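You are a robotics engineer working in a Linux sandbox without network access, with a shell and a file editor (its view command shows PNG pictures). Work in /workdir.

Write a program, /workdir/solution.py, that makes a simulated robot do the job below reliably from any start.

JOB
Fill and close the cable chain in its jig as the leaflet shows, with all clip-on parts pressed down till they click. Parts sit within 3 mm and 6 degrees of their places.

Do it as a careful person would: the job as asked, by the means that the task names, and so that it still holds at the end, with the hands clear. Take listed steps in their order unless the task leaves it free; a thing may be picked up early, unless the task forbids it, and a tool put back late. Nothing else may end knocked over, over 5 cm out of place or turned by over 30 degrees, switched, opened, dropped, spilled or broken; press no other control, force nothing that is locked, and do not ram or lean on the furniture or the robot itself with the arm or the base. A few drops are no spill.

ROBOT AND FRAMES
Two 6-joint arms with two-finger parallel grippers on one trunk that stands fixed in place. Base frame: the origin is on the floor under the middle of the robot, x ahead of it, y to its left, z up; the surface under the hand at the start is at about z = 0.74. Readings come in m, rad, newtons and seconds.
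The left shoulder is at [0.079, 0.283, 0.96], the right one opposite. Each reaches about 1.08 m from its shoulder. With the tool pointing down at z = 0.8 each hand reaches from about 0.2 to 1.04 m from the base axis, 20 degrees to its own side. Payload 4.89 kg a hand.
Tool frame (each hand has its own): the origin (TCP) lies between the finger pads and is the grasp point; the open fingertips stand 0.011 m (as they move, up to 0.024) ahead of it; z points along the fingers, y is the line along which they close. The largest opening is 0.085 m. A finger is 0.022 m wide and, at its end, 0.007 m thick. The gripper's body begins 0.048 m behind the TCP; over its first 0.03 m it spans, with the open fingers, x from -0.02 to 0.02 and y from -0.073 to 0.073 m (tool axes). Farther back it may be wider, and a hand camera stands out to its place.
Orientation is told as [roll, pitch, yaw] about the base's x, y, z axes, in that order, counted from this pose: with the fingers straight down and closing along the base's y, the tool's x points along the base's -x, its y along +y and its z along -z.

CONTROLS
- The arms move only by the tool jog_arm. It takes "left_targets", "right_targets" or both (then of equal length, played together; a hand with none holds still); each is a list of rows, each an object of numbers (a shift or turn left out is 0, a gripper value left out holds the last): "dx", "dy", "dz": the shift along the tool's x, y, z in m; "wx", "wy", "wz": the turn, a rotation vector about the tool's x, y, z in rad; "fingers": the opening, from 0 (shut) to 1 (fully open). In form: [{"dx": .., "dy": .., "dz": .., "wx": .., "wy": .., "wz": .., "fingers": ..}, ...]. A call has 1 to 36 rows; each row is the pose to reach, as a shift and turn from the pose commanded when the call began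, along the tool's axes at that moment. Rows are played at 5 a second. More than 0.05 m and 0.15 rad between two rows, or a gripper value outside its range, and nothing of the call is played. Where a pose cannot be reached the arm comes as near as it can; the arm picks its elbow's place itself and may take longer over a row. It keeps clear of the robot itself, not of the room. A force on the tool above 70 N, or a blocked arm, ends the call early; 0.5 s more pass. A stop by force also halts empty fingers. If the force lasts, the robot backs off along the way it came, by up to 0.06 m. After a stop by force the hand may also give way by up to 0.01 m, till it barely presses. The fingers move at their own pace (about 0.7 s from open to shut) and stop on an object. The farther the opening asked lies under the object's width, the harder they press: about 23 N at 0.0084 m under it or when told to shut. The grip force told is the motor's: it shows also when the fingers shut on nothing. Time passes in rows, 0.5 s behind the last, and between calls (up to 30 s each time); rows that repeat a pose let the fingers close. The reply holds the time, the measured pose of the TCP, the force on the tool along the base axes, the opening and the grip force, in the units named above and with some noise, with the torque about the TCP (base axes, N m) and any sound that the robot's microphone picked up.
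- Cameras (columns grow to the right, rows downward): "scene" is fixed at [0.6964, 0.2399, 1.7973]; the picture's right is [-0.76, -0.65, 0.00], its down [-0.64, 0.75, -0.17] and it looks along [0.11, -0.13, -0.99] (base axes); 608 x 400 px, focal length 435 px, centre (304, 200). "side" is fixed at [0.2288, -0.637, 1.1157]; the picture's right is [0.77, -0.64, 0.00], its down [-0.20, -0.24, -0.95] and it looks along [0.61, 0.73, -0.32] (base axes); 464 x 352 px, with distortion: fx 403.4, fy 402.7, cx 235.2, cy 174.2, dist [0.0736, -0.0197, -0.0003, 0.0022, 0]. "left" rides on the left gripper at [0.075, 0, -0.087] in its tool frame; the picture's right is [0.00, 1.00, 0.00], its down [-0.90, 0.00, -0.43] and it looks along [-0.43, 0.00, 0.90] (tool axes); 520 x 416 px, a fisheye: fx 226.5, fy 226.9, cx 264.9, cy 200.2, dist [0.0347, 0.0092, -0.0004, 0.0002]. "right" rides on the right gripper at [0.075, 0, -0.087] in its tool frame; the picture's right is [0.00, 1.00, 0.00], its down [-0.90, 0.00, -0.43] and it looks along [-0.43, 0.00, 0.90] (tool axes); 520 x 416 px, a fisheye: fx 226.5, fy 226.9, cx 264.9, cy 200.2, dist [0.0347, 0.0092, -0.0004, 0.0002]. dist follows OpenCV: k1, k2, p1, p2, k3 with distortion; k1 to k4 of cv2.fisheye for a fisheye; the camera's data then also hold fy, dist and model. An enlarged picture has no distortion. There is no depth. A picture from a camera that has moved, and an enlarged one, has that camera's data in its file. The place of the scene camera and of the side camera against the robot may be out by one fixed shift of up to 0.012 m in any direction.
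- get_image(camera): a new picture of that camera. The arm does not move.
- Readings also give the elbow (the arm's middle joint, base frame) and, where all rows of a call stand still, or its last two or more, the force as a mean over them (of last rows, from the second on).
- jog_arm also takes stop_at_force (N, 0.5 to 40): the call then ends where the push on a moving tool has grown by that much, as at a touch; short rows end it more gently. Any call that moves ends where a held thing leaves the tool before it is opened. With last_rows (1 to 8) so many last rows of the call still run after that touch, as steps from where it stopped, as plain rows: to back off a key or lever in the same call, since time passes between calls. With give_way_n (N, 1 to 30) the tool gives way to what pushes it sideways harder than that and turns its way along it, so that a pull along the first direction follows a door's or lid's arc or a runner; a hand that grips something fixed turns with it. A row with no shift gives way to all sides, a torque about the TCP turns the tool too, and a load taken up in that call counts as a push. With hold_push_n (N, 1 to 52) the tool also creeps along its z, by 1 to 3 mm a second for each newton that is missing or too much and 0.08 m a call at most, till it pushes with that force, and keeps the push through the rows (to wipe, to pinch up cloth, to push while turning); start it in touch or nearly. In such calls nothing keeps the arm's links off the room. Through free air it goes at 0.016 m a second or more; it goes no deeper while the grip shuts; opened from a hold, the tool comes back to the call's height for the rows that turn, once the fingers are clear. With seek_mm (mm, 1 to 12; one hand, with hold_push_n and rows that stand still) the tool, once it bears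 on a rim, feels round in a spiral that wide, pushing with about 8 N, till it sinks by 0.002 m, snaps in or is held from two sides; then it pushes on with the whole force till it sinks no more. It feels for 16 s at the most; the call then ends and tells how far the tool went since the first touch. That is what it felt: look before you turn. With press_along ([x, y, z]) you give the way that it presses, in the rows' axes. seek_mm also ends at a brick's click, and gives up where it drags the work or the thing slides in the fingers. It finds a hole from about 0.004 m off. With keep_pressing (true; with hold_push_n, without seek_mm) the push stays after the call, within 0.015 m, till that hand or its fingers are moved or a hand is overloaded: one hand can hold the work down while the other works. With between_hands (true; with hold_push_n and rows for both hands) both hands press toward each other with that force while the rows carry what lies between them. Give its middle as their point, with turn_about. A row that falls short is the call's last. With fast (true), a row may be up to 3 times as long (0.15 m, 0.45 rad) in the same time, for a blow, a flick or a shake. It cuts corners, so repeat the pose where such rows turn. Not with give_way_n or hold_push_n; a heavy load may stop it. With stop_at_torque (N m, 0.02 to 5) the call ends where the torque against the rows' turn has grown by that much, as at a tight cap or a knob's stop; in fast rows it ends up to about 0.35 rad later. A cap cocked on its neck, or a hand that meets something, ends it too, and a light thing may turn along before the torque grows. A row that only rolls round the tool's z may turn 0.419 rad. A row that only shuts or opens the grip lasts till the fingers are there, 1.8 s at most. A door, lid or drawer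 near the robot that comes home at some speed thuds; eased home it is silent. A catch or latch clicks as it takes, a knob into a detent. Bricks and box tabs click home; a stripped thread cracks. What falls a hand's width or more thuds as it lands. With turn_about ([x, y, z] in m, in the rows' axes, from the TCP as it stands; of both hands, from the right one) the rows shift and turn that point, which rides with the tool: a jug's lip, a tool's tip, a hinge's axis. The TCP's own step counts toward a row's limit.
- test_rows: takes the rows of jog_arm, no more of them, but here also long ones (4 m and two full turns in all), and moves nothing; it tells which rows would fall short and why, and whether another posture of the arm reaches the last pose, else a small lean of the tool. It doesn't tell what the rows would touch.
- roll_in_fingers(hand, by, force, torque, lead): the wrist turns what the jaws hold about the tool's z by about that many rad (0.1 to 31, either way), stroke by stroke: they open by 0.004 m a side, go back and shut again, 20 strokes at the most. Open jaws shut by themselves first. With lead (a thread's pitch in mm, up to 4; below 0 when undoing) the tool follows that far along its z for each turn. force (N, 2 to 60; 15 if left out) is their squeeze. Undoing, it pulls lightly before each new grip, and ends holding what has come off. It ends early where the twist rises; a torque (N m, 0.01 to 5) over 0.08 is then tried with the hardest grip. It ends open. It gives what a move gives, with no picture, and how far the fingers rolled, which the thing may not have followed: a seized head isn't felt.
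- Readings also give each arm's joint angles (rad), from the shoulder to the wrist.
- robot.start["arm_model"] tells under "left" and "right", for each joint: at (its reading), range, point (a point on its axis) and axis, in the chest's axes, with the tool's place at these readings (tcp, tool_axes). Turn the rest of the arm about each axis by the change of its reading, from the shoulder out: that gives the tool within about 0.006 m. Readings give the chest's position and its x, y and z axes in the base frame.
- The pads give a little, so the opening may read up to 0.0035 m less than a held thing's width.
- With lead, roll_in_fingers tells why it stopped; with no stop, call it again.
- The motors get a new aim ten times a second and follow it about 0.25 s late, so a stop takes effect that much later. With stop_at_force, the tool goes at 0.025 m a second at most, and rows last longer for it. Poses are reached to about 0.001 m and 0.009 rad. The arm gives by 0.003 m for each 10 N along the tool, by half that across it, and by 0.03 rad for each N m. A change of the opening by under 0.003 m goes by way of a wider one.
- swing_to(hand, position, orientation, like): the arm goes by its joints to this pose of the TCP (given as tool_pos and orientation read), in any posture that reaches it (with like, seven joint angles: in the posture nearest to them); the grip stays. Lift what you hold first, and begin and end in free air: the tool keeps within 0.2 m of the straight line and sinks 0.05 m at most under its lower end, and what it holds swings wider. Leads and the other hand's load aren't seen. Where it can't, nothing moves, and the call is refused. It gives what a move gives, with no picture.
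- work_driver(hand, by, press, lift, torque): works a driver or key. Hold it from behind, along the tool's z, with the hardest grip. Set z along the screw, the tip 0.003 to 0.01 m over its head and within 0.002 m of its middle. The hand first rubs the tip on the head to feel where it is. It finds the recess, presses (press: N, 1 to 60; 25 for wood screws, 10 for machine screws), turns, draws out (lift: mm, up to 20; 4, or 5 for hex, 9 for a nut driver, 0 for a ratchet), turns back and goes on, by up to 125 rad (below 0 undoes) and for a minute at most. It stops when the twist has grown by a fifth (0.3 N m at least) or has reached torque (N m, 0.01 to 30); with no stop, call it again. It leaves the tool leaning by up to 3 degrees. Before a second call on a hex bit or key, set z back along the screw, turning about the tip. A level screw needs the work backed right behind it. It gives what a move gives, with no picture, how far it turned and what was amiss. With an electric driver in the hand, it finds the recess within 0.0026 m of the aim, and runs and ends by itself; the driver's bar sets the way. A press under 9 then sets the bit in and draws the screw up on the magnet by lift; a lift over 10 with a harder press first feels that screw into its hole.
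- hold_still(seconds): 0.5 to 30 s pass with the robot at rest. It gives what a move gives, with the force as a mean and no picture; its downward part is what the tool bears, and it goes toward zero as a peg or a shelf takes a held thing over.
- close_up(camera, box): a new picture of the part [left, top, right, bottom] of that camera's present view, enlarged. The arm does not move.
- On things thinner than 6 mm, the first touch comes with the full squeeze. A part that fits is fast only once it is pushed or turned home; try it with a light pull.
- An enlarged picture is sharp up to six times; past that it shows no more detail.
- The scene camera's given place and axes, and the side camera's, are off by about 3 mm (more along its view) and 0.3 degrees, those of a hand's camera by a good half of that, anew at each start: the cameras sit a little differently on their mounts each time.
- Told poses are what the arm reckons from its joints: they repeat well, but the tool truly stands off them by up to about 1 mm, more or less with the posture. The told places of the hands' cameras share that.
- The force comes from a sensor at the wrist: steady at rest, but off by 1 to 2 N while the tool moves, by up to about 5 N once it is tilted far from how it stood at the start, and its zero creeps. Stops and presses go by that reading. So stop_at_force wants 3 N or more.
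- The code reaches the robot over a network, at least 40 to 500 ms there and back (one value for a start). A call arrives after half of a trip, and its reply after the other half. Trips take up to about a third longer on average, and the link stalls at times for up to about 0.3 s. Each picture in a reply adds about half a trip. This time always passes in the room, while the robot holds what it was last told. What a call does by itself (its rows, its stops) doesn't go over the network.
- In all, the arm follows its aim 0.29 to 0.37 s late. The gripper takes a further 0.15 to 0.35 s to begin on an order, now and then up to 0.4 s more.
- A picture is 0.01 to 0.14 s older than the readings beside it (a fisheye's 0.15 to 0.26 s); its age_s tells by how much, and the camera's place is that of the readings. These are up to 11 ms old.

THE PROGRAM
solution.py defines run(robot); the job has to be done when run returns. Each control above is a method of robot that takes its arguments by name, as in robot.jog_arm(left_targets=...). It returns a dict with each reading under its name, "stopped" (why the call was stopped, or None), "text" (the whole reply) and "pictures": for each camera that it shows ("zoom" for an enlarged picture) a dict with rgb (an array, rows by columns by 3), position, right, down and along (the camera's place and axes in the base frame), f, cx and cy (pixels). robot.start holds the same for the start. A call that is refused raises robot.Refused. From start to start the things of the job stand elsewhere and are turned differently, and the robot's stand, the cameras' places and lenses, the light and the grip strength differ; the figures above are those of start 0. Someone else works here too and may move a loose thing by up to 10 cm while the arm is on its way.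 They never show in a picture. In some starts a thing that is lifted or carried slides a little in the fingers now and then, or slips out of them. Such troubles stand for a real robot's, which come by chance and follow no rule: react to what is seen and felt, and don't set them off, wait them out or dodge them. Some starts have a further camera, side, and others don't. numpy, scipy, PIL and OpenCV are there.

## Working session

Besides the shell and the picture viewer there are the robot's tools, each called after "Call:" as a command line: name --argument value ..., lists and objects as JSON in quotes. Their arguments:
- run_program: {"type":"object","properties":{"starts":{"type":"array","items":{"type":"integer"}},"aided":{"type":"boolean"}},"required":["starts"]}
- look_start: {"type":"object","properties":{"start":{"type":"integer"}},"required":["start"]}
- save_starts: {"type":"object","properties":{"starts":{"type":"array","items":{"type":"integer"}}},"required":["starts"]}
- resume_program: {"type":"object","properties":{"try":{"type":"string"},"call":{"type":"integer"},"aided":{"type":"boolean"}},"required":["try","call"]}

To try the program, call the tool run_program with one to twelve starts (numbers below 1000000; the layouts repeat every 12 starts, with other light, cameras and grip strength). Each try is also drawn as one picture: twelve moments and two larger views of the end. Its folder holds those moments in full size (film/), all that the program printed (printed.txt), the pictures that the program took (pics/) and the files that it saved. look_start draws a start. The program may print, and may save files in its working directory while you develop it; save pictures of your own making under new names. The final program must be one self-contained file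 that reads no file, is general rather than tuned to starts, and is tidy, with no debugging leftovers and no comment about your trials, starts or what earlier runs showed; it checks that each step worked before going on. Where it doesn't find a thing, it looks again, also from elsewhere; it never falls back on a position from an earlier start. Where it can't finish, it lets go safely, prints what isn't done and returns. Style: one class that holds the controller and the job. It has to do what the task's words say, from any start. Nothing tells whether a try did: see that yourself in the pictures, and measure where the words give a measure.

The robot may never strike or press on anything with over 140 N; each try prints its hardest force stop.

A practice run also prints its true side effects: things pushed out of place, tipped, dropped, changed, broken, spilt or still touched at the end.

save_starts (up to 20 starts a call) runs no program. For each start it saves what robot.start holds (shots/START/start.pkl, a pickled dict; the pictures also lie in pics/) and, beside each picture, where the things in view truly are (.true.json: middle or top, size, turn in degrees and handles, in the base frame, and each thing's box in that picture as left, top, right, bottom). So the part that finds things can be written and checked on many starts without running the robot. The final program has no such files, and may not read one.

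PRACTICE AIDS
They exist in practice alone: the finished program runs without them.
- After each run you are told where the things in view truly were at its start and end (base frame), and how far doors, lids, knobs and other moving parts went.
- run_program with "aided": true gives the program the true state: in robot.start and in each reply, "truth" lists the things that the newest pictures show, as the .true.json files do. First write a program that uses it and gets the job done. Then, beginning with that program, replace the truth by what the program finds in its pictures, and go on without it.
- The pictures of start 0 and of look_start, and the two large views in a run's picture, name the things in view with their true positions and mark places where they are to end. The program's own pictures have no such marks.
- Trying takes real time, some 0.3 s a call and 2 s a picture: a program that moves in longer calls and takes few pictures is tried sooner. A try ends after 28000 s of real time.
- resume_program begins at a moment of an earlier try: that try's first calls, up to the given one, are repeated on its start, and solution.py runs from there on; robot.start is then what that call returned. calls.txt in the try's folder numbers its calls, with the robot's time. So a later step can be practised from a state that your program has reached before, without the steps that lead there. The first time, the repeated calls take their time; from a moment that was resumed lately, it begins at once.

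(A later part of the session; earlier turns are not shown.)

```bash
cd /workdir && wc -l src/*.py harness.py look.py plantest.py && cat src/a_geometry.py src/b_models.py
```

```text
  198 src/a_geometry.py
  159 src/b_models.py
  333 src/c_vision.py
  191 src/d_arm.py
  539 src/f_job.py
   80 harness.py
   21 look.py
   30 plantest.py
 1551 total
"""Fill and close the cable chain as its leaflet shows.

Every part has a small solid model. It is found by matching that model's edges in the pictures, gripped in a way
that also suits its seat (by way of the other hand where one grip cannot do both), and pressed home till it clicks.
Lengths are in millimetres, angles in radians, poses are 4 x 4 matrices in the base frame.
"""
from contextlib import suppress
from functools import lru_cache, partial
from itertools import islice, product
from types import SimpleNamespace as Record

import cv2
import numpy as np
from scipy.spatial import ConvexHull
from scipy.spatial.transform import Rotation

# ---------------------------------------------------------------- poses

X, Y, Z = np.eye(3)
PI = np.pi


def pose(shift=(0, 0, 0), turn=(0, 0, 0)):
    result = np.eye(4)
    result[:3, :3] = Rotation.from_rotvec(turn).as_matrix()
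    result[:3, 3] = shift
    return result


def turned(turn):
    return pose(turn=turn)


def raised(frame, height):
    return pose(height * Z) @ frame


def turn_of(frame):
    return Rotation.from_matrix(frame[:3, :3]).as_rotvec()


def apply(frame, points):
    return np.asarray(points) @ frame[:3, :3].T + frame[:3, 3]


def length(vectors):
    return np.linalg.norm(vectors, axis=-1)


def unit(vectors):
    return vectors / (length(vectors)[..., None] + 1e-12)


def turn_between(a, b):
    """The shortest turn that takes direction a to direction b."""
    axis = np.cross(a, b)
    return unit(axis) * np.arctan2(length(axis), a @ b)


def turned_about(point, turn):
    return pose(point, turn) @ pose(-np.asarray(point))


def grid(xs, ys, zs):
    return np.stack(np.meshgrid(xs, ys, zs, indexing="ij"), -1).reshape(-1, 3).astype(float)


def span(half, step):
    """Evenly spaced values from about -half to half, with 0 among them."""
    count = int(half / step + 1e-6)
    return np.arange(-count, count + 1) * step


def ramp(values, zero, one):
    return np.clip((values - zero) / (one - zero), 0, 1)


inv = np.linalg.inv

# ---------------------------------------------------------------- shapes made of convex solids

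DEEP = 2.5  # an overlap of two things that no error of measurement explains


def box(xs, ys, zs):
    return grid(xs, ys, zs)


def prism(axis, ends, outline):
    return np.array([np.insert(np.array(corner, float), axis, end) for end in ends for corner in outline])


def mirrored(axis, solids):
    return solids + [solid * (1 - 2 * np.eye(3)[axis]) for solid in solids]


def both_halves(outline):
    return outline + [(-a, b) for a, b in outline]


def faces_and_edges(corners):
    """The planes of a convex solid, and its edges as (start, end, one normal, other normal)."""
    hull = ConvexHull(corners)
    edges = []
    for a, neighbours in enumerate(hull.neighbors):
        for opposite, b in enumerate(neighbours):
            if a < b and hull.equations[a, :3] @ hull.equations[b, :3] < 0.9999:
                ends = corners[np.delete(hull.simplices[a], opposite)]
                edges.append((*ends, hull.equations[a, :3], hull.equations[b, :3]))
    return np.unique(hull.equations.round(5) + 0.0, axis=0), edges


def depth_outside(shape, points):
    """About how far each point lies outside the shape; below zero inside."""
    return np.maximum.reduceat(shape.planes[:, :3] @ points.T + shape.planes[:, 3:], shape.firsts).min(0)


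def make_shape(solids, spacing=1.0):
    """A shape holds its solids' planes, and points spread along those edges that lie in the open."""
    described = [faces_and_edges(solid) for solid in solids]
    corners = np.vstack(solids)
    low, high = corners.min(0), corners.max(0)
    shape = Record(solids=solids, corners=corners, low=low, high=high, middle=(low + high) / 2, spacing=spacing,
                   radius=length(high - low) / 2, planes=np.vstack([planes for planes, _ in described]),
                   firsts=np.cumsum([0] + [len(planes) for planes, _ in described[:-1]]))
    samples = []
    for start, end, one, other in (edge for _, edges in described for edge in edges):
        count = max(1, round(length(end - start) / spacing))
        along = start + np.outer((np.arange(count) + 0.5) / count, end - start)
        samples.append(np.stack(np.broadcast_arrays(along, unit(end - start), one, other)))
    points, tangents, one, other = np.concatenate(samples, axis=1)
    cosine = (one * other).sum(1)[:, None]
    covered = [depth_outside(shape, points + 0.03 * a - 0.1 * unit(b - a * cosine)) < 0
               for a, b in ((one, other), (other, one))]
    shape.outer = ~covered[0] & ~covered[1]
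    hollow = (covered[0] != covered[1]) & (depth_outside(shape, points + 0.1 * (one + other)) < 0)
    keep = shape.outer | hollow
    shape.points, shape.tangents, shape.outer = points[keep], tangents[keep], shape.outer[keep]
    shape.normals = np.stack([one[keep], other[keep]])
    shape.sharp = cosine[keep, 0] < 0.8
    return shape


def thing(shape, frame):
    return Record(shape=shape, pose=frame)


def middle(item):
    return apply(item.pose, item.shape.middle)


def lowest(item):
    return apply(item.pose, item.shape.corners)[:, 2].min()


def highest(item):
    return apply(item.pose, item.shape.corners)[:, 2].max()


def gap(item, others, most=6.0):
    """The narrowest gap between a thing and the others, as far as it is under `most`."""
    for other in others:
        if length(middle(item) - middle(other)) < item.shape.radius + other.shape.radius + most:
            for a, b in ((item, other), (other, item)):
                points = apply(inv(b.pose) @ a.pose, a.shape.points)
                near = ((points > b.shape.low - most) & (points < b.shape.high + most)).all(1)
                if near.any():
                    most = min(most, depth_outside(b.shape, points[near]).min())
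                if most < -DEEP:
                    return most
    return most


def clear_height(items, others, margin):
    """How far above their poses the things must stop, coming from above, to keep that margin from the others."""
    for height in range(60, -1, -1):
        if any(gap(thing(item.shape, raised(item.pose, height)), others, margin) < margin for item in items):
            return height + 1
    return 0


def in_sight(points, eye, blockers):
    """Which of the points have a free line to the eye."""
    free = np.ones(len(points), bool)
    rays = unit(eye - points)
    for blocker in blockers:
        shape, back = blocker.shape, inv(blocker.pose)
        near = free & (length(np.cross(middle(blocker) - points, rays)) < shape.radius)
        if near.any():
            start = shape.planes[:, :3] @ apply(back, points[near]).T + shape.planes[:, 3:] + 0.02
            fall = start - (shape.planes @ np.append(apply(back, eye), 1))[:, None] - 0.02
            crossing = start / np.where(fall == 0, 1e-9, fall)
            enters = np.maximum.reduceat(np.where(fall >= 0, crossing, 0), shape.firsts)
            leaves = np.minimum.reduceat(np.where(fall < 0, crossing, 1), shape.firsts)
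            free[near] = ~(np.maximum(enters, 0) < np.minimum(leaves, 1)).any(0)
    return free


# ---------------------------------------------------------------- the things of the job
# As a part sits in the chain, its x runs along the chain, its y across it and its z up from its underside.

TABLE = 740.0
PLATE = 8.0
CABLE_RADIUS = {"orange cable": 7.0, "green cable": 5.0, "grey cable": 6.0}
CABLE_HALF = 186.0


def rod(axis, ends, radius, at=(0, 0), sides=24):
    angles = np.arange(sides) * 2 * PI / sides
    return prism(axis, ends, np.array(at) + radius * np.c_[np.cos(angles), np.sin(angles)])


def chain_solids():
    bar = prism(1, (-37, 37), both_halves([(7, 0), (7, 3), (6, 4)]))
    ribs = mirrored(1, [prism(0, (-6, 6), [(4.5, 4), (5.3, 4), (6.6, 8), (5.9, 8)])])
    arc = np.linspace(-PI / 2, PI / 2, 9)
    tongue = prism(1, (37, 41), [(125, 0), (125, 36), *zip(133 + 18 * np.cos(arc), 18 + 18 * np.sin(arc))])
    crests = [np.vstack([box((a, b), (37, 45.5), (36, 39)), box((a + 1.4, b - 1.4), (38, 44.5), (42,))])
              for a, b in ((10.4, 39.6), (60.4, 89.6), (110.4, 125))]
    side = [box((-125, 125), (37, 45.5), (0, 36)), *mirrored(0, [tongue, *crests])]
    side += [rib + (x, 13, 0) for x in (-100, 0, 100) for rib in ribs]
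    return [bar + x * X for x in span(100, 50)] + mirrored(1, side)


def plate_solids():
    stops = [box((107.5, 117.5), (21, 35), (0, 3)), box((85, 110), (46, 54), (0, 8))]
    return [box((-204.5, 204.5), (-59.5, 59.5), (-PLATE, 0)), *mirrored(0, mirrored(1, stops))]


def tray_solids():
    socket = [box((-7, 7), (-9, 9), (-2.4, 3.6)), *mirrored(1, [box((-7, 7), (4.8, 7.3), (3.6, 6.6))])]
    cheeks = mirrored(0, mirrored(1, [box((3.3, 5.8), (21.5, 33.5), (0, 13))]))
    holders = [apply(spot, solid) for kind, spot in TRAY_SPOTS for solid in (cheeks if kind == "comb" else socket)]
    return [box((-141, 141), (-62, 62), (0, PLATE)), box((16, 24), (20, 44), (PLATE, 19)), *holders]


def cable_rack_solids():
    post = [box((85, 97), (-46, 46), (6, 16))]
    for y, radius in zip((-32, 0, 32), CABLE_RADIUS.values()):
        post += [cheek + y * Y for cheek in mirrored(1, [box((85, 97), (radius + 0.8, radius + 3.8), (16, 24))])]
    return [box((-104, 104), (-48, 48), (0, 6)), *mirrored(0, post)]


def bracket_solids():
    rib = [box((2.9, 5.4), (37, 41.5), (4, 26)), prism(1, (37, 41.5), [(2.9, 26), (5.4, 26), (6.6, 30), (4.8, 30)])]
    side = [box((-28, 0), (41.5, 45.5), (1.5, 36.5)), box((0, 28), (41.5, 45.5), (0, 36.5)),
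            rod(2, (4, 4.15), 4.2, (21.5, 28)), *(solid + 7 * X for solid in mirrored(0, rib))]
    return [box((0, 28), (-41.5, 41.5), (0, 4)), *mirrored(1, side)]


def separator_solids():
    return [prism(1, (-1.6, 1.6), both_halves([(10, 7.6), (10, 32), (8.5, 35)])),
            prism(0, (-11, 11), both_halves([(4, 3.6), (4, 5.6), (2.7, 7.6)])),
            *mirrored(0, [prism(1, (-4, 4), [(7.3, 3.6), (7.3, 2.6), (9, 0), (11, 0), (11, 3.6)])])]


def comb_solids():
    teeth = [prism(0, (-2.5, 2.5), both_halves([(4.85, 2.5), (4.85, 32), (2.8, 36)])) + 13 * Y,
             prism(0, (-2.5, 2.5), [(34.2, 2.5), (34.2, 32), (36.2, 36), (41, 36), (41, 2.5)])]
    return [box((-2.5, 2.5), (-41, 41), (0, 2.5)), *mirrored(1, teeth)]


def crossbar_solids():
    end = [prism(0, (-8, 8), [(33.7, 7), (36.7, 7), (36.7, 2.5), (35.2, 0), (33.7, 0)]),
           box((-5, 5), (38.3, 41.5), (12, 12.15))]
    return [np.vstack([box((-9.9, 9.9), (-45.5, 45.5), (7, 11)), box((-9.1, 9.1), (-44.7, 44.7), (12,))]),
            *mirrored(1, end)]


TRAY_SPOTS = [("separator", pose((x, y, 10.4), PI / 2 * Z)) for x in (-28.5, -68.5, -108.5) for y in (-32, 32)]
TRAY_SPOTS += [("comb", pose((90, y, PLATE), PI / 2 * Z)) for y in (-45, -1)]

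SHAPES = {
    "chain": make_shape(chain_solids(), 2.0),
    "plate": make_shape(plate_solids(), 3.0),
    "leaflet": make_shape([prism(0, (-245, 245), [(230, -PLATE), (430, -PLATE), (430, 260)])], 8.0),
    "tray": make_shape(tray_solids(), 2.0),
    "bar rack": make_shape([box((-127, 127), (-57.5, 57.5), (0, PLATE)),
                            *mirrored(1, [box((-123, 123), (18.5, 26.5), (PLATE, 19))])], 2.0),
    "cable rack": make_shape(cable_rack_solids(), 2.0),
    "separator": make_shape(separator_solids()),
    "black bracket": make_shape(bracket_solids()),
    "blue bracket": make_shape(bracket_solids()),
    "comb": make_shape(comb_solids()),
    "crossbar": make_shape(crossbar_solids()),
    "marker": make_shape([box((-11, 11), (-7.7, 7.7), (10, 19)), *mirrored(1, [box((-11, 11), (4.6, 7.7), (0, 10))])]),
    **{kind: make_shape([rod(0, (-CABLE_HALF, CABLE_HALF), radius)], 4.0) for kind, radius in CABLE_RADIUS.items()},
}

FIXTURES = ("chain", "plate", "leaflet", "tray", "bar rack", "cable rack")
ONE_WAY = ("tray", "black bracket", "blue bracket")  # all else looks the same after half a turn
USUAL_HEIGHT = {"chain": PLATE, **dict.fromkeys(CABLE_RADIUS, 16.0)}
SEARCH_ORDER = ("chain", *CABLE_RADIUS, "cable rack", "blue bracket", "marker", "tray", "black bracket", "crossbar",
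                "bar rack", "comb", "separator")

# The leaflet's steps in their order: each part with its seat in the chain's frame (x toward the moving end,
# y away from the robot, z up from the jig's plate).
STEPS = [
    [("separator", pose((x, y, 0.4))) for x in (-100, 0, 100) for y in (13, -13)],
    [("black bracket", pose((-153.5, 0, 0), PI * Z)), ("blue bracket", pose((153.5, 0, 0)))],
    [("comb", pose((x, 0, 4))) for x in (-160.5, 160.5)],
    [(kind, pose((0, y, 4 + CABLE_RADIUS[kind]))) for kind, y in zip(CABLE_RADIUS, (26, 0, -26))],
    [("crossbar", pose((x, 0, 29))) for x in span(100, 50)],
    [("marker", pose((-25, -41.25, 32)))],
]

# Where the pads can bear on a part: the axis along which they close, the middle between them and their distance.
BRACKET_FACES = [(1, -43.5, 4.0), (1, 43.5, 4.0), (2, 2, 4.0)]
GRIP_FACES = {
    "separator": [(1, 0, 3.2), (0, 0, 20.0)],
    "black bracket": BRACKET_FACES,
    "blue bracket": BRACKET_FACES,
    "comb": [(0, 0, 5.0), (1, 0, 35.7), (1, -13, 9.7), (1, 13, 9.7)],
    "crossbar": [(0, 0, 19.8), (2, 9.5, 5.0)],
    "marker": [(1, 0, 15.4), (0, 0, 22.0)],
    **{kind: [(1, 0, 2 * radius)] for kind, radius in CABLE_RADIUS.items()},
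}

# Where a fingertip presses each clip-on part home.
PRESS_POINTS = {"separator": (0, 0, 35), "black bracket": (12, 0, 4), "blue bracket": (12, 0, 4), "comb": (0, 13, 36),
                "crossbar": (0, 0, 12), "marker": (0, 0, 19)}

# ---------------------------------------------------------------- the hand

HANDS = ("left", "right")
OTHER = {"left": "right", "right": "left"}
SIDE = {"left": 1, "right": -1}
FULL_OPENING = 85.0
FINGERS_DOWN = turned(PI * Y)
CAMERA = pose((75, 0, -87), -0.444 * Y) @ turned(PI / 2 * Z)


def tip_lead(opening):
    """How far the fingertips stand ahead of the TCP: they swing on an arc."""
    return np.sqrt(57.5 ** 2 - (opening / 2 - 5.7) ** 2) - 33.3


def pad_solids(opening):
    tip, arc = tip_lead(opening), np.linspace(0, PI / 2, 4)
    outline = both_halves([(11, tip - 37.5), *zip(7 + 4 * np.cos(arc), tip - 4 + 4 * np.sin(arc))])
    return mirrored(1, [prism(1, (opening / 2, opening / 2 + 6.6), outline)])


@lru_cache(None)
def hand_shape(opening, with_camera=True):
    """The room that the gripper takes up."""
    tip, y = tip_lead(opening), opening / 2
    knuckle = box((-14, 14), (y + 1, y + 30), (tip - 45,))
    finger = [box((-11, 11), (y, y + 8), (tip - 37.5, tip)),
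              np.vstack([box((-7.5, 7.5), (y + 6, y + 10.8), (tip - 5.5,)), box((-14, 14), (y + 1,), (tip - 38,)), knuckle]),
              np.vstack([knuckle, box((-20, 20), (6, 64 + y / 4), (-60 - (42.5 - y) / 4, -82))])]
    body = [box((-20, 20), (-42, 42), (-102, -48)), box((-38, 38), (-38, 38), (-200, -97)),
            box((-57, -30), (-20, 20), (-120, -82))]
    camera = [prism(1, (-15, 15), [(62, -93), (90, -81), (102, -105), (38, -128)])]
    return make_shape(mirrored(1, finger) + body + camera * with_camera, 2.5)
```

```bash
cd /workdir && cat src/c_vision.py
```

```text
# ---------------------------------------------------------------- seeing


def camera_pose(picture):
    frame = pose(1000 * np.asarray(picture["position"]))
    frame[:3, :3] = Rotation.from_matrix(np.c_[picture["right"], picture["down"], picture["along"]]).as_matrix()
    return frame


def make_view(picture, frame, hands):
    """A distortion-free picture with its camera's pose, and the hands that may stand in its way."""
    rgb = cv2.GaussianBlur(picture["rgb"].astype(np.float32), (0, 0), 0.8)
    pixels = rgb[::4, ::4].reshape(-1, 3)
    paleness = pixels.min(1)
    low, high = np.percentile(paleness, (60, 90))
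    white = pixels[(paleness >= low) & (paleness <= high)].mean(0)
    return Record(rgb=rgb, white=white, pose=frame, eye=frame[:3, 3], f=picture["f"], hands=hands, tints={},
                  centre=np.array([picture["cx"], picture["cy"]]) - 0.5, size=np.array(rgb.shape[1::-1]))


def project(view, points):
    local = (points - view.eye) @ view.pose[:3, :3]
    return view.f * local[..., :2] / np.maximum(local[..., 2:], 1) + view.centre


def on_level(view, pixels, z):
    """Where the pixels' lines of sight meet the level z."""
    rays = np.c_[(pixels - view.centre) / view.f, np.ones(len(pixels))] @ view.pose[:3, :3].T
    return view.eye + rays * (z - view.eye[2]) / np.minimum(rays[:, 2:], -0.01)


def in_frame(view, pixels, border=3):
    return ((pixels > border) & (pixels < view.size - 1 - border)).all(-1)


def pixels_per_mm(view, point):
    return view.f / max((point - view.eye) @ view.pose[:3, 2], 20)


def sample(image, pixels):
    return cv2.remap(image, pixels.astype(np.float32), None, cv2.INTER_LINEAR, borderMode=cv2.BORDER_REPLICATE)


def tint(view, kind):
    """For each pixel, how well (0 to 1) its colour suits that kind of thing."""
    if kind not in view.tints:
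        red, green, blue = np.moveaxis(view.rgb / view.white, 2, 0)
        light = (red + green + blue) / 3
        red, green, blue = (channel / (light + 0.15) for channel in (red, green, blue))
        plain = ramp(np.ptp([red, green, blue], axis=0), 0.36, 0.22)
        if kind == "blue bracket":
            suits = ramp(blue - red, 0.1, 0.25)
        elif kind == "marker":
            suits = ramp(green - blue, 0.2, 0.4) * ramp(abs(red - green), 0.5, 0.35)
        elif kind == "orange cable":
            suits = ramp(red - green, 0.15, 0.35)
        elif kind == "green cable":
            suits = ramp(green - red, 0.08, 0.25) * ramp(green - blue, 0, 0.1)
        elif kind in ("grey cable", "separator"):
            suits = ramp(light, 0.95, 0.78) * ramp(light, 0.12, 0.25) * plain
        elif kind in ("chain", "crossbar", "black bracket"):
            suits = ramp(light, 0.88, 0.62) * plain
        else:
            suits = ramp(light, 0.25, 0.45) * plain
        view.tints[kind] = suits.astype(np.float32)
    return view.tints[kind]


def cover(view, items):
    """The pixels that the things cover."""
    mask = np.zeros(view.rgb.shape[:2], np.uint8)
    for item in items:
        for solid in item.shape.solids:
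            corners = apply(item.pose, solid)
            if ((corners - view.eye) @ view.pose[:3, 2]).min() > 5:
                outline = cv2.convexHull(np.round(project(view, corners) * 4).astype(np.int32))
                cv2.fillConvexPoly(mask, outline, 1, shift=2)
    return mask > 0


def seen_edges(view, item, blockers=None):
    """A thing's edge points that the picture can show; without blockers, a few of all that face the camera."""
    shape = item.shape
    facing = (shape.normals * (apply(inv(item.pose), view.eye) - shape.points)).sum(2) > 0
    outline = (facing[0] != facing[1]) & shape.outer
    index = np.flatnonzero(outline | (shape.sharp & facing.any(0)))
    index = index if blockers is not None else index[::len(index) // 130 + 1]
    points = apply(item.pose, shape.points[index])
    if blockers is None:
        keep = in_sight(points, view.eye, [item])
    else:
        keep = in_frame(view, project(view, points))
        keep[keep] = in_sight(points[keep], view.eye, [item, *blockers, *view.hands])
    index, points = index[keep], points[keep]
    pixels = project(view, points)
    along = project(view, points + shape.tangents[index] @ item.pose[:3, :3].T) - pixels
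    stretch = np.minimum(length(along) / pixels_per_mm(view, middle(item)), 1)
    return Record(points=points, pixels=pixels, across=unit(along[:, ::-1] * (1, -1)), outline=outline[index],
                  weight=stretch * np.where(outline[index], 1, 0.35))


def steps_across(view, edges, reach):
    """Along a short line across each edge point: where (in pixels) the colour steps, and how clearly (0 to 1)."""
    offsets = span(reach + 2, 0.7)
    line = edges.pixels[:, None] + offsets[:, None] * edges.across[:, None]
    aside = 1.5 * (edges.across[:, ::-1] * (1, -1))[:, None]
    colours = sum(sample(view.rgb, line + k * aside) for k in (-1, 0, 1)) / 3
    slope = length(colours[:, 2:] - colours[:, :-2]) / 2.4
    before, here, after = slope[:, :-2], slope[:, 1:-1], slope[:, 2:]
    peak = (here > before) & (here >= after)
    shift = np.where(peak, 0.35 * (after - before) / np.maximum(2 * here - before - after, 1e-6), 0)
    nearby = cv2.dilate(here, np.ones((1, 13), np.uint8))
    return offsets[2:-2] + shift, peak * here ** 2 / (here ** 2 + 2.0 ** 2 + (0.3 * nearby) ** 2)


def fit(item, views, blockers, reach, slack, axes=np.eye(3)):
    """Move a thing's model onto the edges in the pictures, from up to `reach` off, and return its pose.

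    `slack` tells how far it may be expected to shift along and turn about each of the axes.
    """
    frame, total, stiffness = item.pose, np.zeros(6), 1 / np.square(slack)
    for stage in (reach, reach / 2, reach / 4, 0):
        pivot = apply(frame, item.shape.middle)
        found = []
        for view in views:
            edges = seen_edges(view, thing(item.shape, frame), blockers)
            if len(edges.points):
                scale = pixels_per_mm(view, edges.points.mean(0))
                moves = [*axes.T, *(np.cross(axis, edges.points - pivot) for axis in axes.T)]
                slopes = np.stack([((project(view, edges.points + 1e-3 * move) - edges.pixels) * edges.across).sum(1)
                                   for move in moves], 1) * 1e3
                width = max(stage * scale, 2.0)
                trust = edges.weight / (0.6 * scale + 1.0) ** 2
                found.append((slopes, width, trust, *steps_across(view, edges, 1.3 * width)))
        change = np.zeros(6)
        for focus in (0.7, 0.7, 0.6, 0.5, 0.4, 0.4):
            matrix, pull = np.diag(stiffness), -stiffness * total
            for slopes, width, trust, offsets, clearness in found:
                share = clearness * np.exp(-0.5 * ((offsets - (slopes @ change)[:, None]) / (focus * width)) ** 2)
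                amount = share.sum(1) + 1e-9
                weighted = slopes.T * (trust * amount / (amount + 0.3))
                matrix = matrix + weighted @ slopes
                pull = pull + weighted @ ((share * offsets).sum(1) / amount)
            change = np.linalg.solve(matrix, pull)
        total += change
        frame = pose(axes @ change[:3]) @ turned_about(pivot, axes @ change[3:]) @ frame
    return frame


def judge(kind, item, views, blockers):
    """How well a pose agrees with the pictures: `quality` from 0 to 1 in the worse one, `merit` to rank rivals."""
    qualities, merit = [], 0.0
    for view in views:
        edges = seen_edges(view, item, blockers)
        if edges.weight.sum() * item.shape.spacing < 12:
            continue
        scale = pixels_per_mm(view, middle(item))
        tolerance = max(1.1, 0.5 * scale)
        offsets, clearness = steps_across(view, edges, 3 * tolerance)
        hit = ramp((clearness * np.exp(-0.5 * (offsets / tolerance) ** 2)).max(1), 0.1, 0.7)
        suits = tint(view, kind)[cover(view, [item]) & ~cover(view, view.hands)]
        weight = edges.weight * np.where(edges.outline, 1, 0.3)
        qualities.append(hit @ weight / weight.sum() * ramp(suits.mean() if len(suits) else 1, 0, 0.6))
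        merit += (hit - np.where(edges.outline, 0.55, 0.4)) @ edges.weight * item.shape.spacing
        merit += 0.15 * (suits - 0.7).sum() / scale ** 2
    return Record(shape=item.shape, pose=item.pose, quality=min(qualities, default=0.0), merit=merit)


def evidence(view, kind, known, shrink):
    """Small maps of what the known things leave unexplained: edges in eight directions, and last the colour."""
    def small(image):
        return cv2.resize(image.astype(np.float32), None, fx=shrink, fy=shrink, interpolation=cv2.INTER_AREA)

    rgb = small(view.rgb)
    dx, dy = (cv2.Sobel(rgb, cv2.CV_32F, a, 1 - a) / 8 for a in (1, 0))
    power = (dx ** 2 + dy ** 2).mean(2)
    strength = power / (power + 3.0 ** 2 + 0.3 * cv2.dilate(power, np.ones((3, 3), np.uint8)))
    explained = np.zeros((8, *power.shape), np.uint8)
    for item in known:
        edges = seen_edges(view, item, known)
        columns, rows = np.minimum((edges.pixels + 0.5) * shrink, np.array(power.shape[::-1]) - 1).astype(int).T
        for offset in (-1, 0, 1):
            explained[(direction_bins(edges) + offset) % 8, rows, columns] = 1
    hidden = small(cover(view, view.hands)) > 0
    maps = []
    for k in range(8):
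        share = ((np.cos(k * PI / 8) * dx + np.sin(k * PI / 8) * dy) ** 2).mean(2) / (power + 1e-6)
        response = (1.3 * strength * share ** 4).astype(np.float32)
        response[cv2.dilate(explained[k], np.ones((3, 3), np.uint8)) > 0] *= 0.3
        response = 0.4 * response + 0.6 * cv2.dilate(response, np.ones((3, 3), np.uint8))
        maps.append(np.where(hidden, 0.2, response))
    suits = tint(view, kind)
    alike = [item for item in known if (mask := cover(view, [item])).any() and suits[mask].mean() > 0.5]
    maps.append(np.where(hidden, 0.3, small(np.where(cover(view, alike), 0.5 * suits, suits))))
    return np.array(maps, np.float32)


def direction_bins(edges):
    return np.round(np.arctan2(edges.across[:, 1], edges.across[:, 0]) * 8 / PI).astype(int) % 8


def grain(shape):
    """The step in which a shape is searched for."""
    return np.clip(shape.radius / 40, 0.8, 2.5)


def prepare(views, kind, shape, near, known):
    """Each view with its evidence maps, at about one pixel for each step of the search."""
    shrinks = [min(1.0, 1 / (grain(shape) * pixels_per_mm(view, near))) for view in views]
    return [(view, shrink, evidence(view, kind, known, shrink)) for view, shrink in zip(views, shrinks)]


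def evenly(weights, count):
    """Indices spread evenly by weight."""
    return np.searchsorted(np.cumsum(weights), (np.arange(count) + 0.5) / count * weights.sum())


def inner_points(shape, count=16):
    points = np.random.default_rng(0).uniform(shape.low, shape.high, (600, 3))
    return points[depth_outside(shape, points) < -0.8][:count]


def search(shape, prepared, spots, stances):
    """Try each stance (a pose about the origin) at each spot. Returns (score, pose) for each stance's best spot."""
    near, inner = spots.mean(0), inner_points(shape)
    layers = []
    for view, shrink, maps in prepared:
        margin = int(2.5 * shape.radius * pixels_per_mm(view, near) * shrink) + 2
        cells = np.clip((project(view, spots) + 0.5) * shrink, 0, np.array(maps.shape[:0:-1]) - 1).astype(int)
        first, size = cells.min(0), np.ptp(cells, axis=0) + 1
        padded = np.pad(maps, ((0, 0), (margin, margin), (margin, margin)), constant_values=0.2)
        layers.append((view, shrink, padded, margin, first, size, (cells - first) @ (1, size[0])))
    results = []
    for stance in stances:
        item, score = thing(shape, pose(near) @ stance), 0
        for view, shrink, padded, margin, first, (columns, rows), cells in layers:
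            edges = seen_edges(view, item)
            chosen = evenly(edges.weight, 64)
            pixels = np.vstack([edges.pixels[chosen], project(view, apply(item.pose, inner))])
            offsets = np.clip(np.round((pixels - project(view, near)) * shrink), -margin, margin).astype(int)
            total = np.zeros((rows, columns), np.float32)
            for k, (u, v) in zip([*direction_bins(edges)[chosen], *[8] * len(inner)], offsets + first + margin):
                total += padded[k, v:v + rows, u:u + columns]
            score = score + total.ravel()[cells] / (len(pixels) * len(layers))
        best = score.argmax()
        results.append((score[best], pose(spots[best]) @ stance))
    return sorted(results, key=lambda result: -result[0])


SIDES = [0 * X, PI * X, PI / 2 * X, PI / 2 * Y, -PI / 2 * X, -PI / 2 * Y]


def resting(shape, frame):
    """The frame's turn, with the shape's middle over the origin and its lowest point level with it."""
    frame = turned(turn_of(frame)) @ pose(-shape.middle)
    return raised(frame, -lowest(thing(shape, frame)))


def stances(kind, tumbled, coarseness=1):
    """For each side that the thing may lie on, its poses about the origin at every heading."""
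    shape = SHAPES[kind]
    count = 1 if not tumbled or kind not in PRESS_POINTS else 6 if kind in ONE_WAY else 4
    for number, side in enumerate(SIDES[:count]):
        circle = PI if number < 2 and kind not in ONE_WAY else 2 * PI
        yield [turned(yaw * Z) @ resting(shape, turned(side))
               for yaw in np.arange(0, circle, 3 * coarseness * grain(shape) / shape.radius)]


def distinct(shape, results, count):
    """The best results whose poses clearly differ."""
    corners, chosen = box(*zip(shape.low, shape.high)), []
    for score, frame in results:
        if len(chosen) < count and all(length(apply(frame, corners) - apply(other, corners)).mean() > 10
                                       for _, other in chosen):
            chosen.append((score, frame))
    return chosen


def refit(item, views, known, reach, slack, axes=np.eye(3), frame=None):
    """Fit a thing from its pose, or from another one, and judge the result."""
    start = thing(item.shape, item.pose if frame is None else frame)
    return judge(item.kind, thing(item.shape, fit(start, views, known, reach, slack, axes)), views, known)


def implausibility(item, known):
    """By how many millimetres a pose floats, or sinks into the table or other things, beyond likely errors."""
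    return max(0.0, abs(min(lowest(item) - TABLE, gap(item, known, 10))) - 1.5)


FLAT = (8, 8, 0.3, 0.001, 0.001, 0.1)
FREE = (4, 4, 4, 0.08, 0.08, 0.1)


def match(item, views, known, centre, reach, tumbled):
    """The pose within reach of the centre that agrees best with the views. Two views also tell height and lean."""
    shape, step = item.shape, grain(item.shape)
    in_depth = len(views) > 1 and item.kind not in FIXTURES
    spots = grid(centre[0] + span(reach, step), centre[1] + span(reach, step),
                 TABLE + np.arange(0, 56, 2.5) if in_depth else [TABLE + USUAL_HEIGHT.get(item.kind, 0)])
    prepared = prepare(views, item.kind, shape, centre, known)
    rough = [result for side in stances(item.kind, tumbled)
             for result in distinct(shape, search(shape, prepared, spots, side), 3)]
    rough.sort(key=lambda result: -result[0])
    leans = min(0.12, 8 / shape.radius) * grid(span(3, 1), span(3, 1), [0])
    rivals = []
    for score, frame in rough[:8]:
        if score > 0.75 * rough[0][0]:
            rivals.append(refit(item, views, known, 3 * step, FREE if in_depth else FLAT, frame=frame))
            if in_depth and rivals[-1].quality < 0.8:
                pivot = apply(frame, shape.middle)
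                nearby = pivot + grid(span(6 * step, step), span(6 * step, step), span(9, 1.5))
                leaning = search(shape, prepared, nearby, [turned(lean) @ pose(-pivot) @ frame for lean in leans])
                rivals.append(refit(item, views, known, 3 * step, FREE, frame=leaning[0][1]))
    for rival in rivals if in_depth else ():
        doubt = implausibility(rival, known)
        rival.merit -= 0.4 * shape.radius * doubt
        rival.quality -= 0.05 * doubt
    return max(rivals, key=lambda rival: rival.merit)


def likely_spots(item, view, known, spots, tumbled):
    """The places among the spots where a wide view most suggests the thing, best first."""
    spots = spots[in_frame(view, project(view, spots))] + USUAL_HEIGHT.get(item.kind, 0) * Z
    if len(spots) == 0:
        return []
    prepared = prepare([view], item.kind, item.shape, spots.mean(0), known)
    poses = sum(stances(item.kind, tumbled, 2.5 / grain(item.shape)), [])
    tiles = (spots[:, :2] // (40 + 2 * max(item.shape.radius, 45))) @ (1000, 1)
    results = [search(item.shape, prepared, spots[tiles == tile], poses)[0] for tile in np.unique(tiles)]
    results.sort(key=lambda result: -result[0])
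    return [apply(frame, item.shape.middle) for _, frame in distinct(item.shape, results, 4)]
```

```bash
cd /workdir && cat src/d_arm.py
```

```text
# ---------------------------------------------------------------- the arms

WRIST_TO_TCP, WRIST_LINK, WRIST_OFFSET, ARM_LENGTH = 242.0, 100.0, 134.0, 817.0


def posture(shoulder, tools):
    """How the arm stands for each tool pose: its wrist's roll, and its strain, which is infinite out of reach."""
    side, pointing = np.sign(shoulder[1]), tools[..., :3, 2]
    wrist = tools[..., :3, 3] - WRIST_TO_TCP * pointing
    out = wrist - shoulder
    heading = np.arctan2(out[..., 1], out[..., 0])
    heading = heading + side * np.arcsin(WRIST_OFFSET / np.maximum(length(out[..., :2]), WRIST_OFFSET))
    lateral = np.stack([-np.sin(heading), np.cos(heading), 0 * heading], -1)
    normal = np.cross(pointing, lateral)
    hinge = unit(normal)
    knuckle = wrist - WRIST_LINK * hinge + side * WRIST_OFFSET * lateral
    spare = ARM_LENGTH - length(knuckle - shoulder)
    roll = np.arctan2((hinge * tools[..., :3, 1]).sum(-1), -(hinge * tools[..., :3, 0]).sum(-1))
    possible = ((spare > 8) & (spare < 520) & (abs(roll) < 2.9) & (length(normal) > 0.4)
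                & (np.cross(hinge, lateral)[..., 2] > -0.2) & (hinge[..., 2] > -0.85)
                & (np.minimum(wrist[..., 2], knuckle[..., 2]) > TABLE + 125))
    steepness = tools[..., 2, :3] @ unit(CAMERA[:3, 3])
    strain = ramp(spare, 40, 0) ** 2 + 0.04 * roll ** 2 + 4 * (1 + pointing[..., 2]) + ramp(steepness, 0.65, 0.1)
    return Record(roll=roll, wrist=wrist, strain=np.where(possible, strain, np.inf))


def line(start, end, step=45.0):
    """Poses from start to end, close enough to be rows."""
    shift, turn = end[:3, 3] - start[:3, 3], turn_of(inv(start) @ end)
    count = int(max(length(shift) / step, length(turn) / 0.12)) + 1
    return [pose(share * shift) @ start @ turned(share * turn) for share in np.arange(1, count + 1) / count]


def sweep(shoulder, start, end, outline, ceiling):
    """Rows from above start to above end that unwind the wrist and keep the outline's points over the ceiling."""
    ends = posture(shoulder, np.array([start, end]))
    first, last = (np.r_[turn_between(-Z, frame[:3, 2]), wrist[:2], frame[2, 3], roll]
                   for frame, wrist, roll in zip((start, end), ends.wrist, ends.roll))
    path, effort = [], [0.0]
    for values in np.linspace(first, last, 300):
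        frame = pose(values[3:6], values[:3]) @ FINGERS_DOWN
        frame[:2, 3] += WRIST_TO_TCP * frame[:2, 2]
        frame = frame @ turned((values[6] - posture(shoulder, frame).roll) * Z)
        path.append(raised(frame, max(0, ceiling - apply(frame, outline)[:, 2].min())))
    for a, b in zip(path, path[1:]):
        effort.append(effort[-1] + max(length(b[:3, 3] - a[:3, 3]) / 38, length(turn_of(inv(a) @ b)) / 0.11))
    marks = np.linspace(0, effort[-1], int(effort[-1]) + 2)[:-1]
    return [path[index] for index in np.searchsorted(effort, marks)] + path[-1:]


# ---------------------------------------------------------------- ways to grip


def variants(kind, frame):
    """The poses in which a part looks the same as in this one."""
    frames = [frame]
    if kind in CABLE_RADIUS:
        frames = [frame @ turned((np.arctan2(-frame[2, 1], frame[2, 2]) + roll) * X) for roll in span(1.0, 0.08)]
    return frames if kind in ONE_WAY else frames + [frame @ turned(PI * Z) for frame in frames]


def contact_patch(shape, axis, mid, width):
    """Points, one for each square millimetre, midway between the faces that the pads bear on."""
    ranges = [centre + span(size / 2, 1.0) for centre, size in zip(shape.middle + 0.01, shape.high - shape.low)]
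    ranges[axis] = [mid]
    points, across = grid(*ranges), (width / 2 - 0.2) * np.eye(3)[axis]
    return points[(depth_outside(shape, points + across) < 0) & (depth_outside(shape, points - across) < 0)]


@lru_cache(None)
def grips(kind):
    """All the ways to hold a part: the tool's pose in the part's frame, the width held and how poor the hold is."""
    shape, found = SHAPES[kind], []
    for axis, mid, width in GRIP_FACES[kind]:
        patch, closing = contact_patch(shape, axis, mid, width), np.eye(3)[axis]
        for angle in span(0.8, PI / 12) if kind in CABLE_RADIUS else np.arange(24) * PI / 12:
            ahead = apply(turned(angle * closing), X if axis == 2 else -Z)
            axes = np.c_[np.cross(closing, ahead), closing, ahead]
            xs, _, zs = (patch @ axes).T
            for x in (xs.min() + xs.max()) / 2 + span(np.ptp(xs) / 2 + 2, max(4, np.ptp(xs) / 24)):
                under = abs(xs - x) < 10.5
                for depth in (2.5, 4, 6, 8, 10.5, 13, 16, 20) if under.any() else ():
                    tip = zs[under].min() + depth
                    touched = patch[under & (zs < tip - 1)]
                    if len(touched) >= 6:
                        frame = pose(axes @ (x, mid, tip - tip_lead(width)))
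                        frame[:3, :3] = axes
                        lever = length((touched.mean(0) - PRESS_POINTS.get(kind, 0))[:2])
                        cost = 40 / len(touched) + 0.02 * lever + 0.015 * depth + ramp(depth, 6, 0)
                        found += [(frame, width, cost), (frame @ turned(PI * Z), width, cost)]
    poses, widths, costs = (np.array(column) for column in zip(*found))
    return Record(poses=poses, widths=widths, costs=costs - costs.min())


@lru_cache(None)
def fits_round(kind, index, play):
    """Whether the hand, opened by that play, keeps clear of the part itself."""
    holds = grips(kind)
    return gap(thing(hand_shape(holds.widths[index] + play), holds.poses[index]), [thing(SHAPES[kind], pose())], 2) > 1.5


def site(shoulders, kind, frames, obstacles, plays):
    """What it takes to hold a part in one of these poses.

    `bounds` has the least cost for each hand and grip; `way` works one out, with the room the fingers need.
    """
    holds = grips(kind)
    frames = np.array([variant for frame in frames for variant in variants(kind, frame)])
    tools = frames[:, None] @ holds.poses
    height = tools[..., 2, 3] - TABLE
    for width in set(holds.widths):
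        chosen = holds.widths == width
        height[:, chosen] += (tools[:, chosen, 2, :3] @ hand_shape(width + plays[0]).corners.T).min(2)
    floor = np.where(height > 0.3, ramp(height, 4, 0) ** 2, np.inf)
    strains = {hand: posture(shoulders[hand], tools).strain + floor for hand in HANDS}

    @lru_cache(None)
    def way(hand, index):
        best, width, costs = Record(cost=np.inf), holds.widths[index], strains[hand][:, index]
        for variant in np.argsort(costs)[:6]:
            if costs[variant] >= best.cost or not fits_round(kind, index, plays[-1]):
                break
            tool = tools[variant, index]
            shut = gap(thing(hand_shape(width), tool), obstacles, 4)
            for play in plays if shut > 0.5 else ():
                cost = costs[variant] + 0.08 * (plays[0] - play)
                if cost < best.cost and fits_round(kind, index, play):
                    room = gap(thing(hand_shape(width + play), tool), obstacles, shut)
                    cost += 1.5 * ramp(room, 4, 0) ** 2
                    if room > 0.5 and cost < best.cost:
                        best = Record(cost=cost, hand=hand, tool=tool, pose=frames[variant], grip=holds.poses[index],
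                                      width=width, opening=width + play, hold=holds.costs[index])
        return best

    return Record(bounds={hand: strains[hand].min(0) for hand in HANDS}, way=way, holds=holds)


def plan_carry(here, there):
    """The best grip that both takes a part up here and puts it down there, or None."""
    bounds = np.array([here.holds.costs + here.bounds[hand] + 1.5 * there.bounds[hand] for hand in HANDS])
    best, patience = Record(cost=np.inf), 200
    for side, index in zip(*np.unravel_index(np.argsort(bounds, axis=None), bounds.shape)):
        if bounds[side, index] >= best.cost or patience == 0:
            break
        put = there.way(HANDS[side], index)
        take = here.way(HANDS[side], index) if put.cost < np.inf else put
        cost = here.holds.costs[index] + take.cost + 1.5 * put.cost
        if cost < best.cost:
            best = Record(cost=cost, take=take, put=put, meeting=None)
        patience -= best.cost < np.inf
    return best if best.cost < np.inf else None


def some_ways(place, hand, count=120):
    """A varied choice of the ways in which the hand can hold the part there."""
    bounds = place.bounds[hand] + place.holds.costs
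    order = np.argsort(bounds + np.random.default_rng(0).uniform(0, 3, len(bounds)))[:np.isfinite(bounds).sum()]
    return list(islice((way for way in map(partial(place.way, hand), order) if way.cost < np.inf), count))


def plan_handover(shoulders, here, there, spot, ceiling):
    """The best pair of grips, and a pose over the spot in which the part passes from one to the other, or None."""
    meetings = np.array([pose((*spot[:2], ceiling + height), turn) for height in (30, 70, 110)
                         for turn in Rotation.random(700, random_state=0).as_rotvec()])
    pairs = [(take, put) for hand in HANDS for take, put in product(some_ways(here, hand), some_ways(there, OTHER[hand]))]

    def guess(pair):
        tips = [apply(way.grip, 15 * Z) for way in pair]
        crowding = ramp(length(tips[0] - tips[1]), 45, 10) + ramp(pair[0].grip[:3, 2] @ pair[1].grip[:3, 2], 0, 0.7)
        return sum(way.cost + way.hold for way in pair) + 4 * crowding

    best = Record(cost=np.inf)
    for take, put in sorted(pairs, key=guess)[:400]:
        giver, taker = ([thing(hand_shape(way.width + play), way.grip @ pose(-back * Z))
                         for play, back in ((0, 0), (8, 0), (8, 15), (8, 35))] for way in (take, put))
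        room = min(gap(giver[0], taker, 12), gap(taker[0], giver, 12))
        if room > 2.5:
            strain, apart = 0, 0
            for way in (take, put):
                tools = meetings @ way.grip
                arm = posture(shoulders[way.hand], tools)
                low = (tools[:, 2, :3] @ hand_shape(way.opening).corners.T).min(1) + tools[:, 2, 3]
                strain = strain + np.where(low > ceiling, arm.strain, np.inf)
                apart = apart + SIDE[way.hand] * arm.wrist[:, 1]
            strain = np.where(apart > 260, 0.3 * strain + (meetings[:, 2, 3] - ceiling - apart) / 400, np.inf)
            cost = take.cost + take.hold + put.cost + put.hold + 3 * ramp(room, 12, 0) ** 2 + strain.min()
            if cost < best.cost:
                best = Record(cost=cost, take=take, put=put, meeting=meetings[strain.argmin()])
    return best if best.cost < np.inf else None
```

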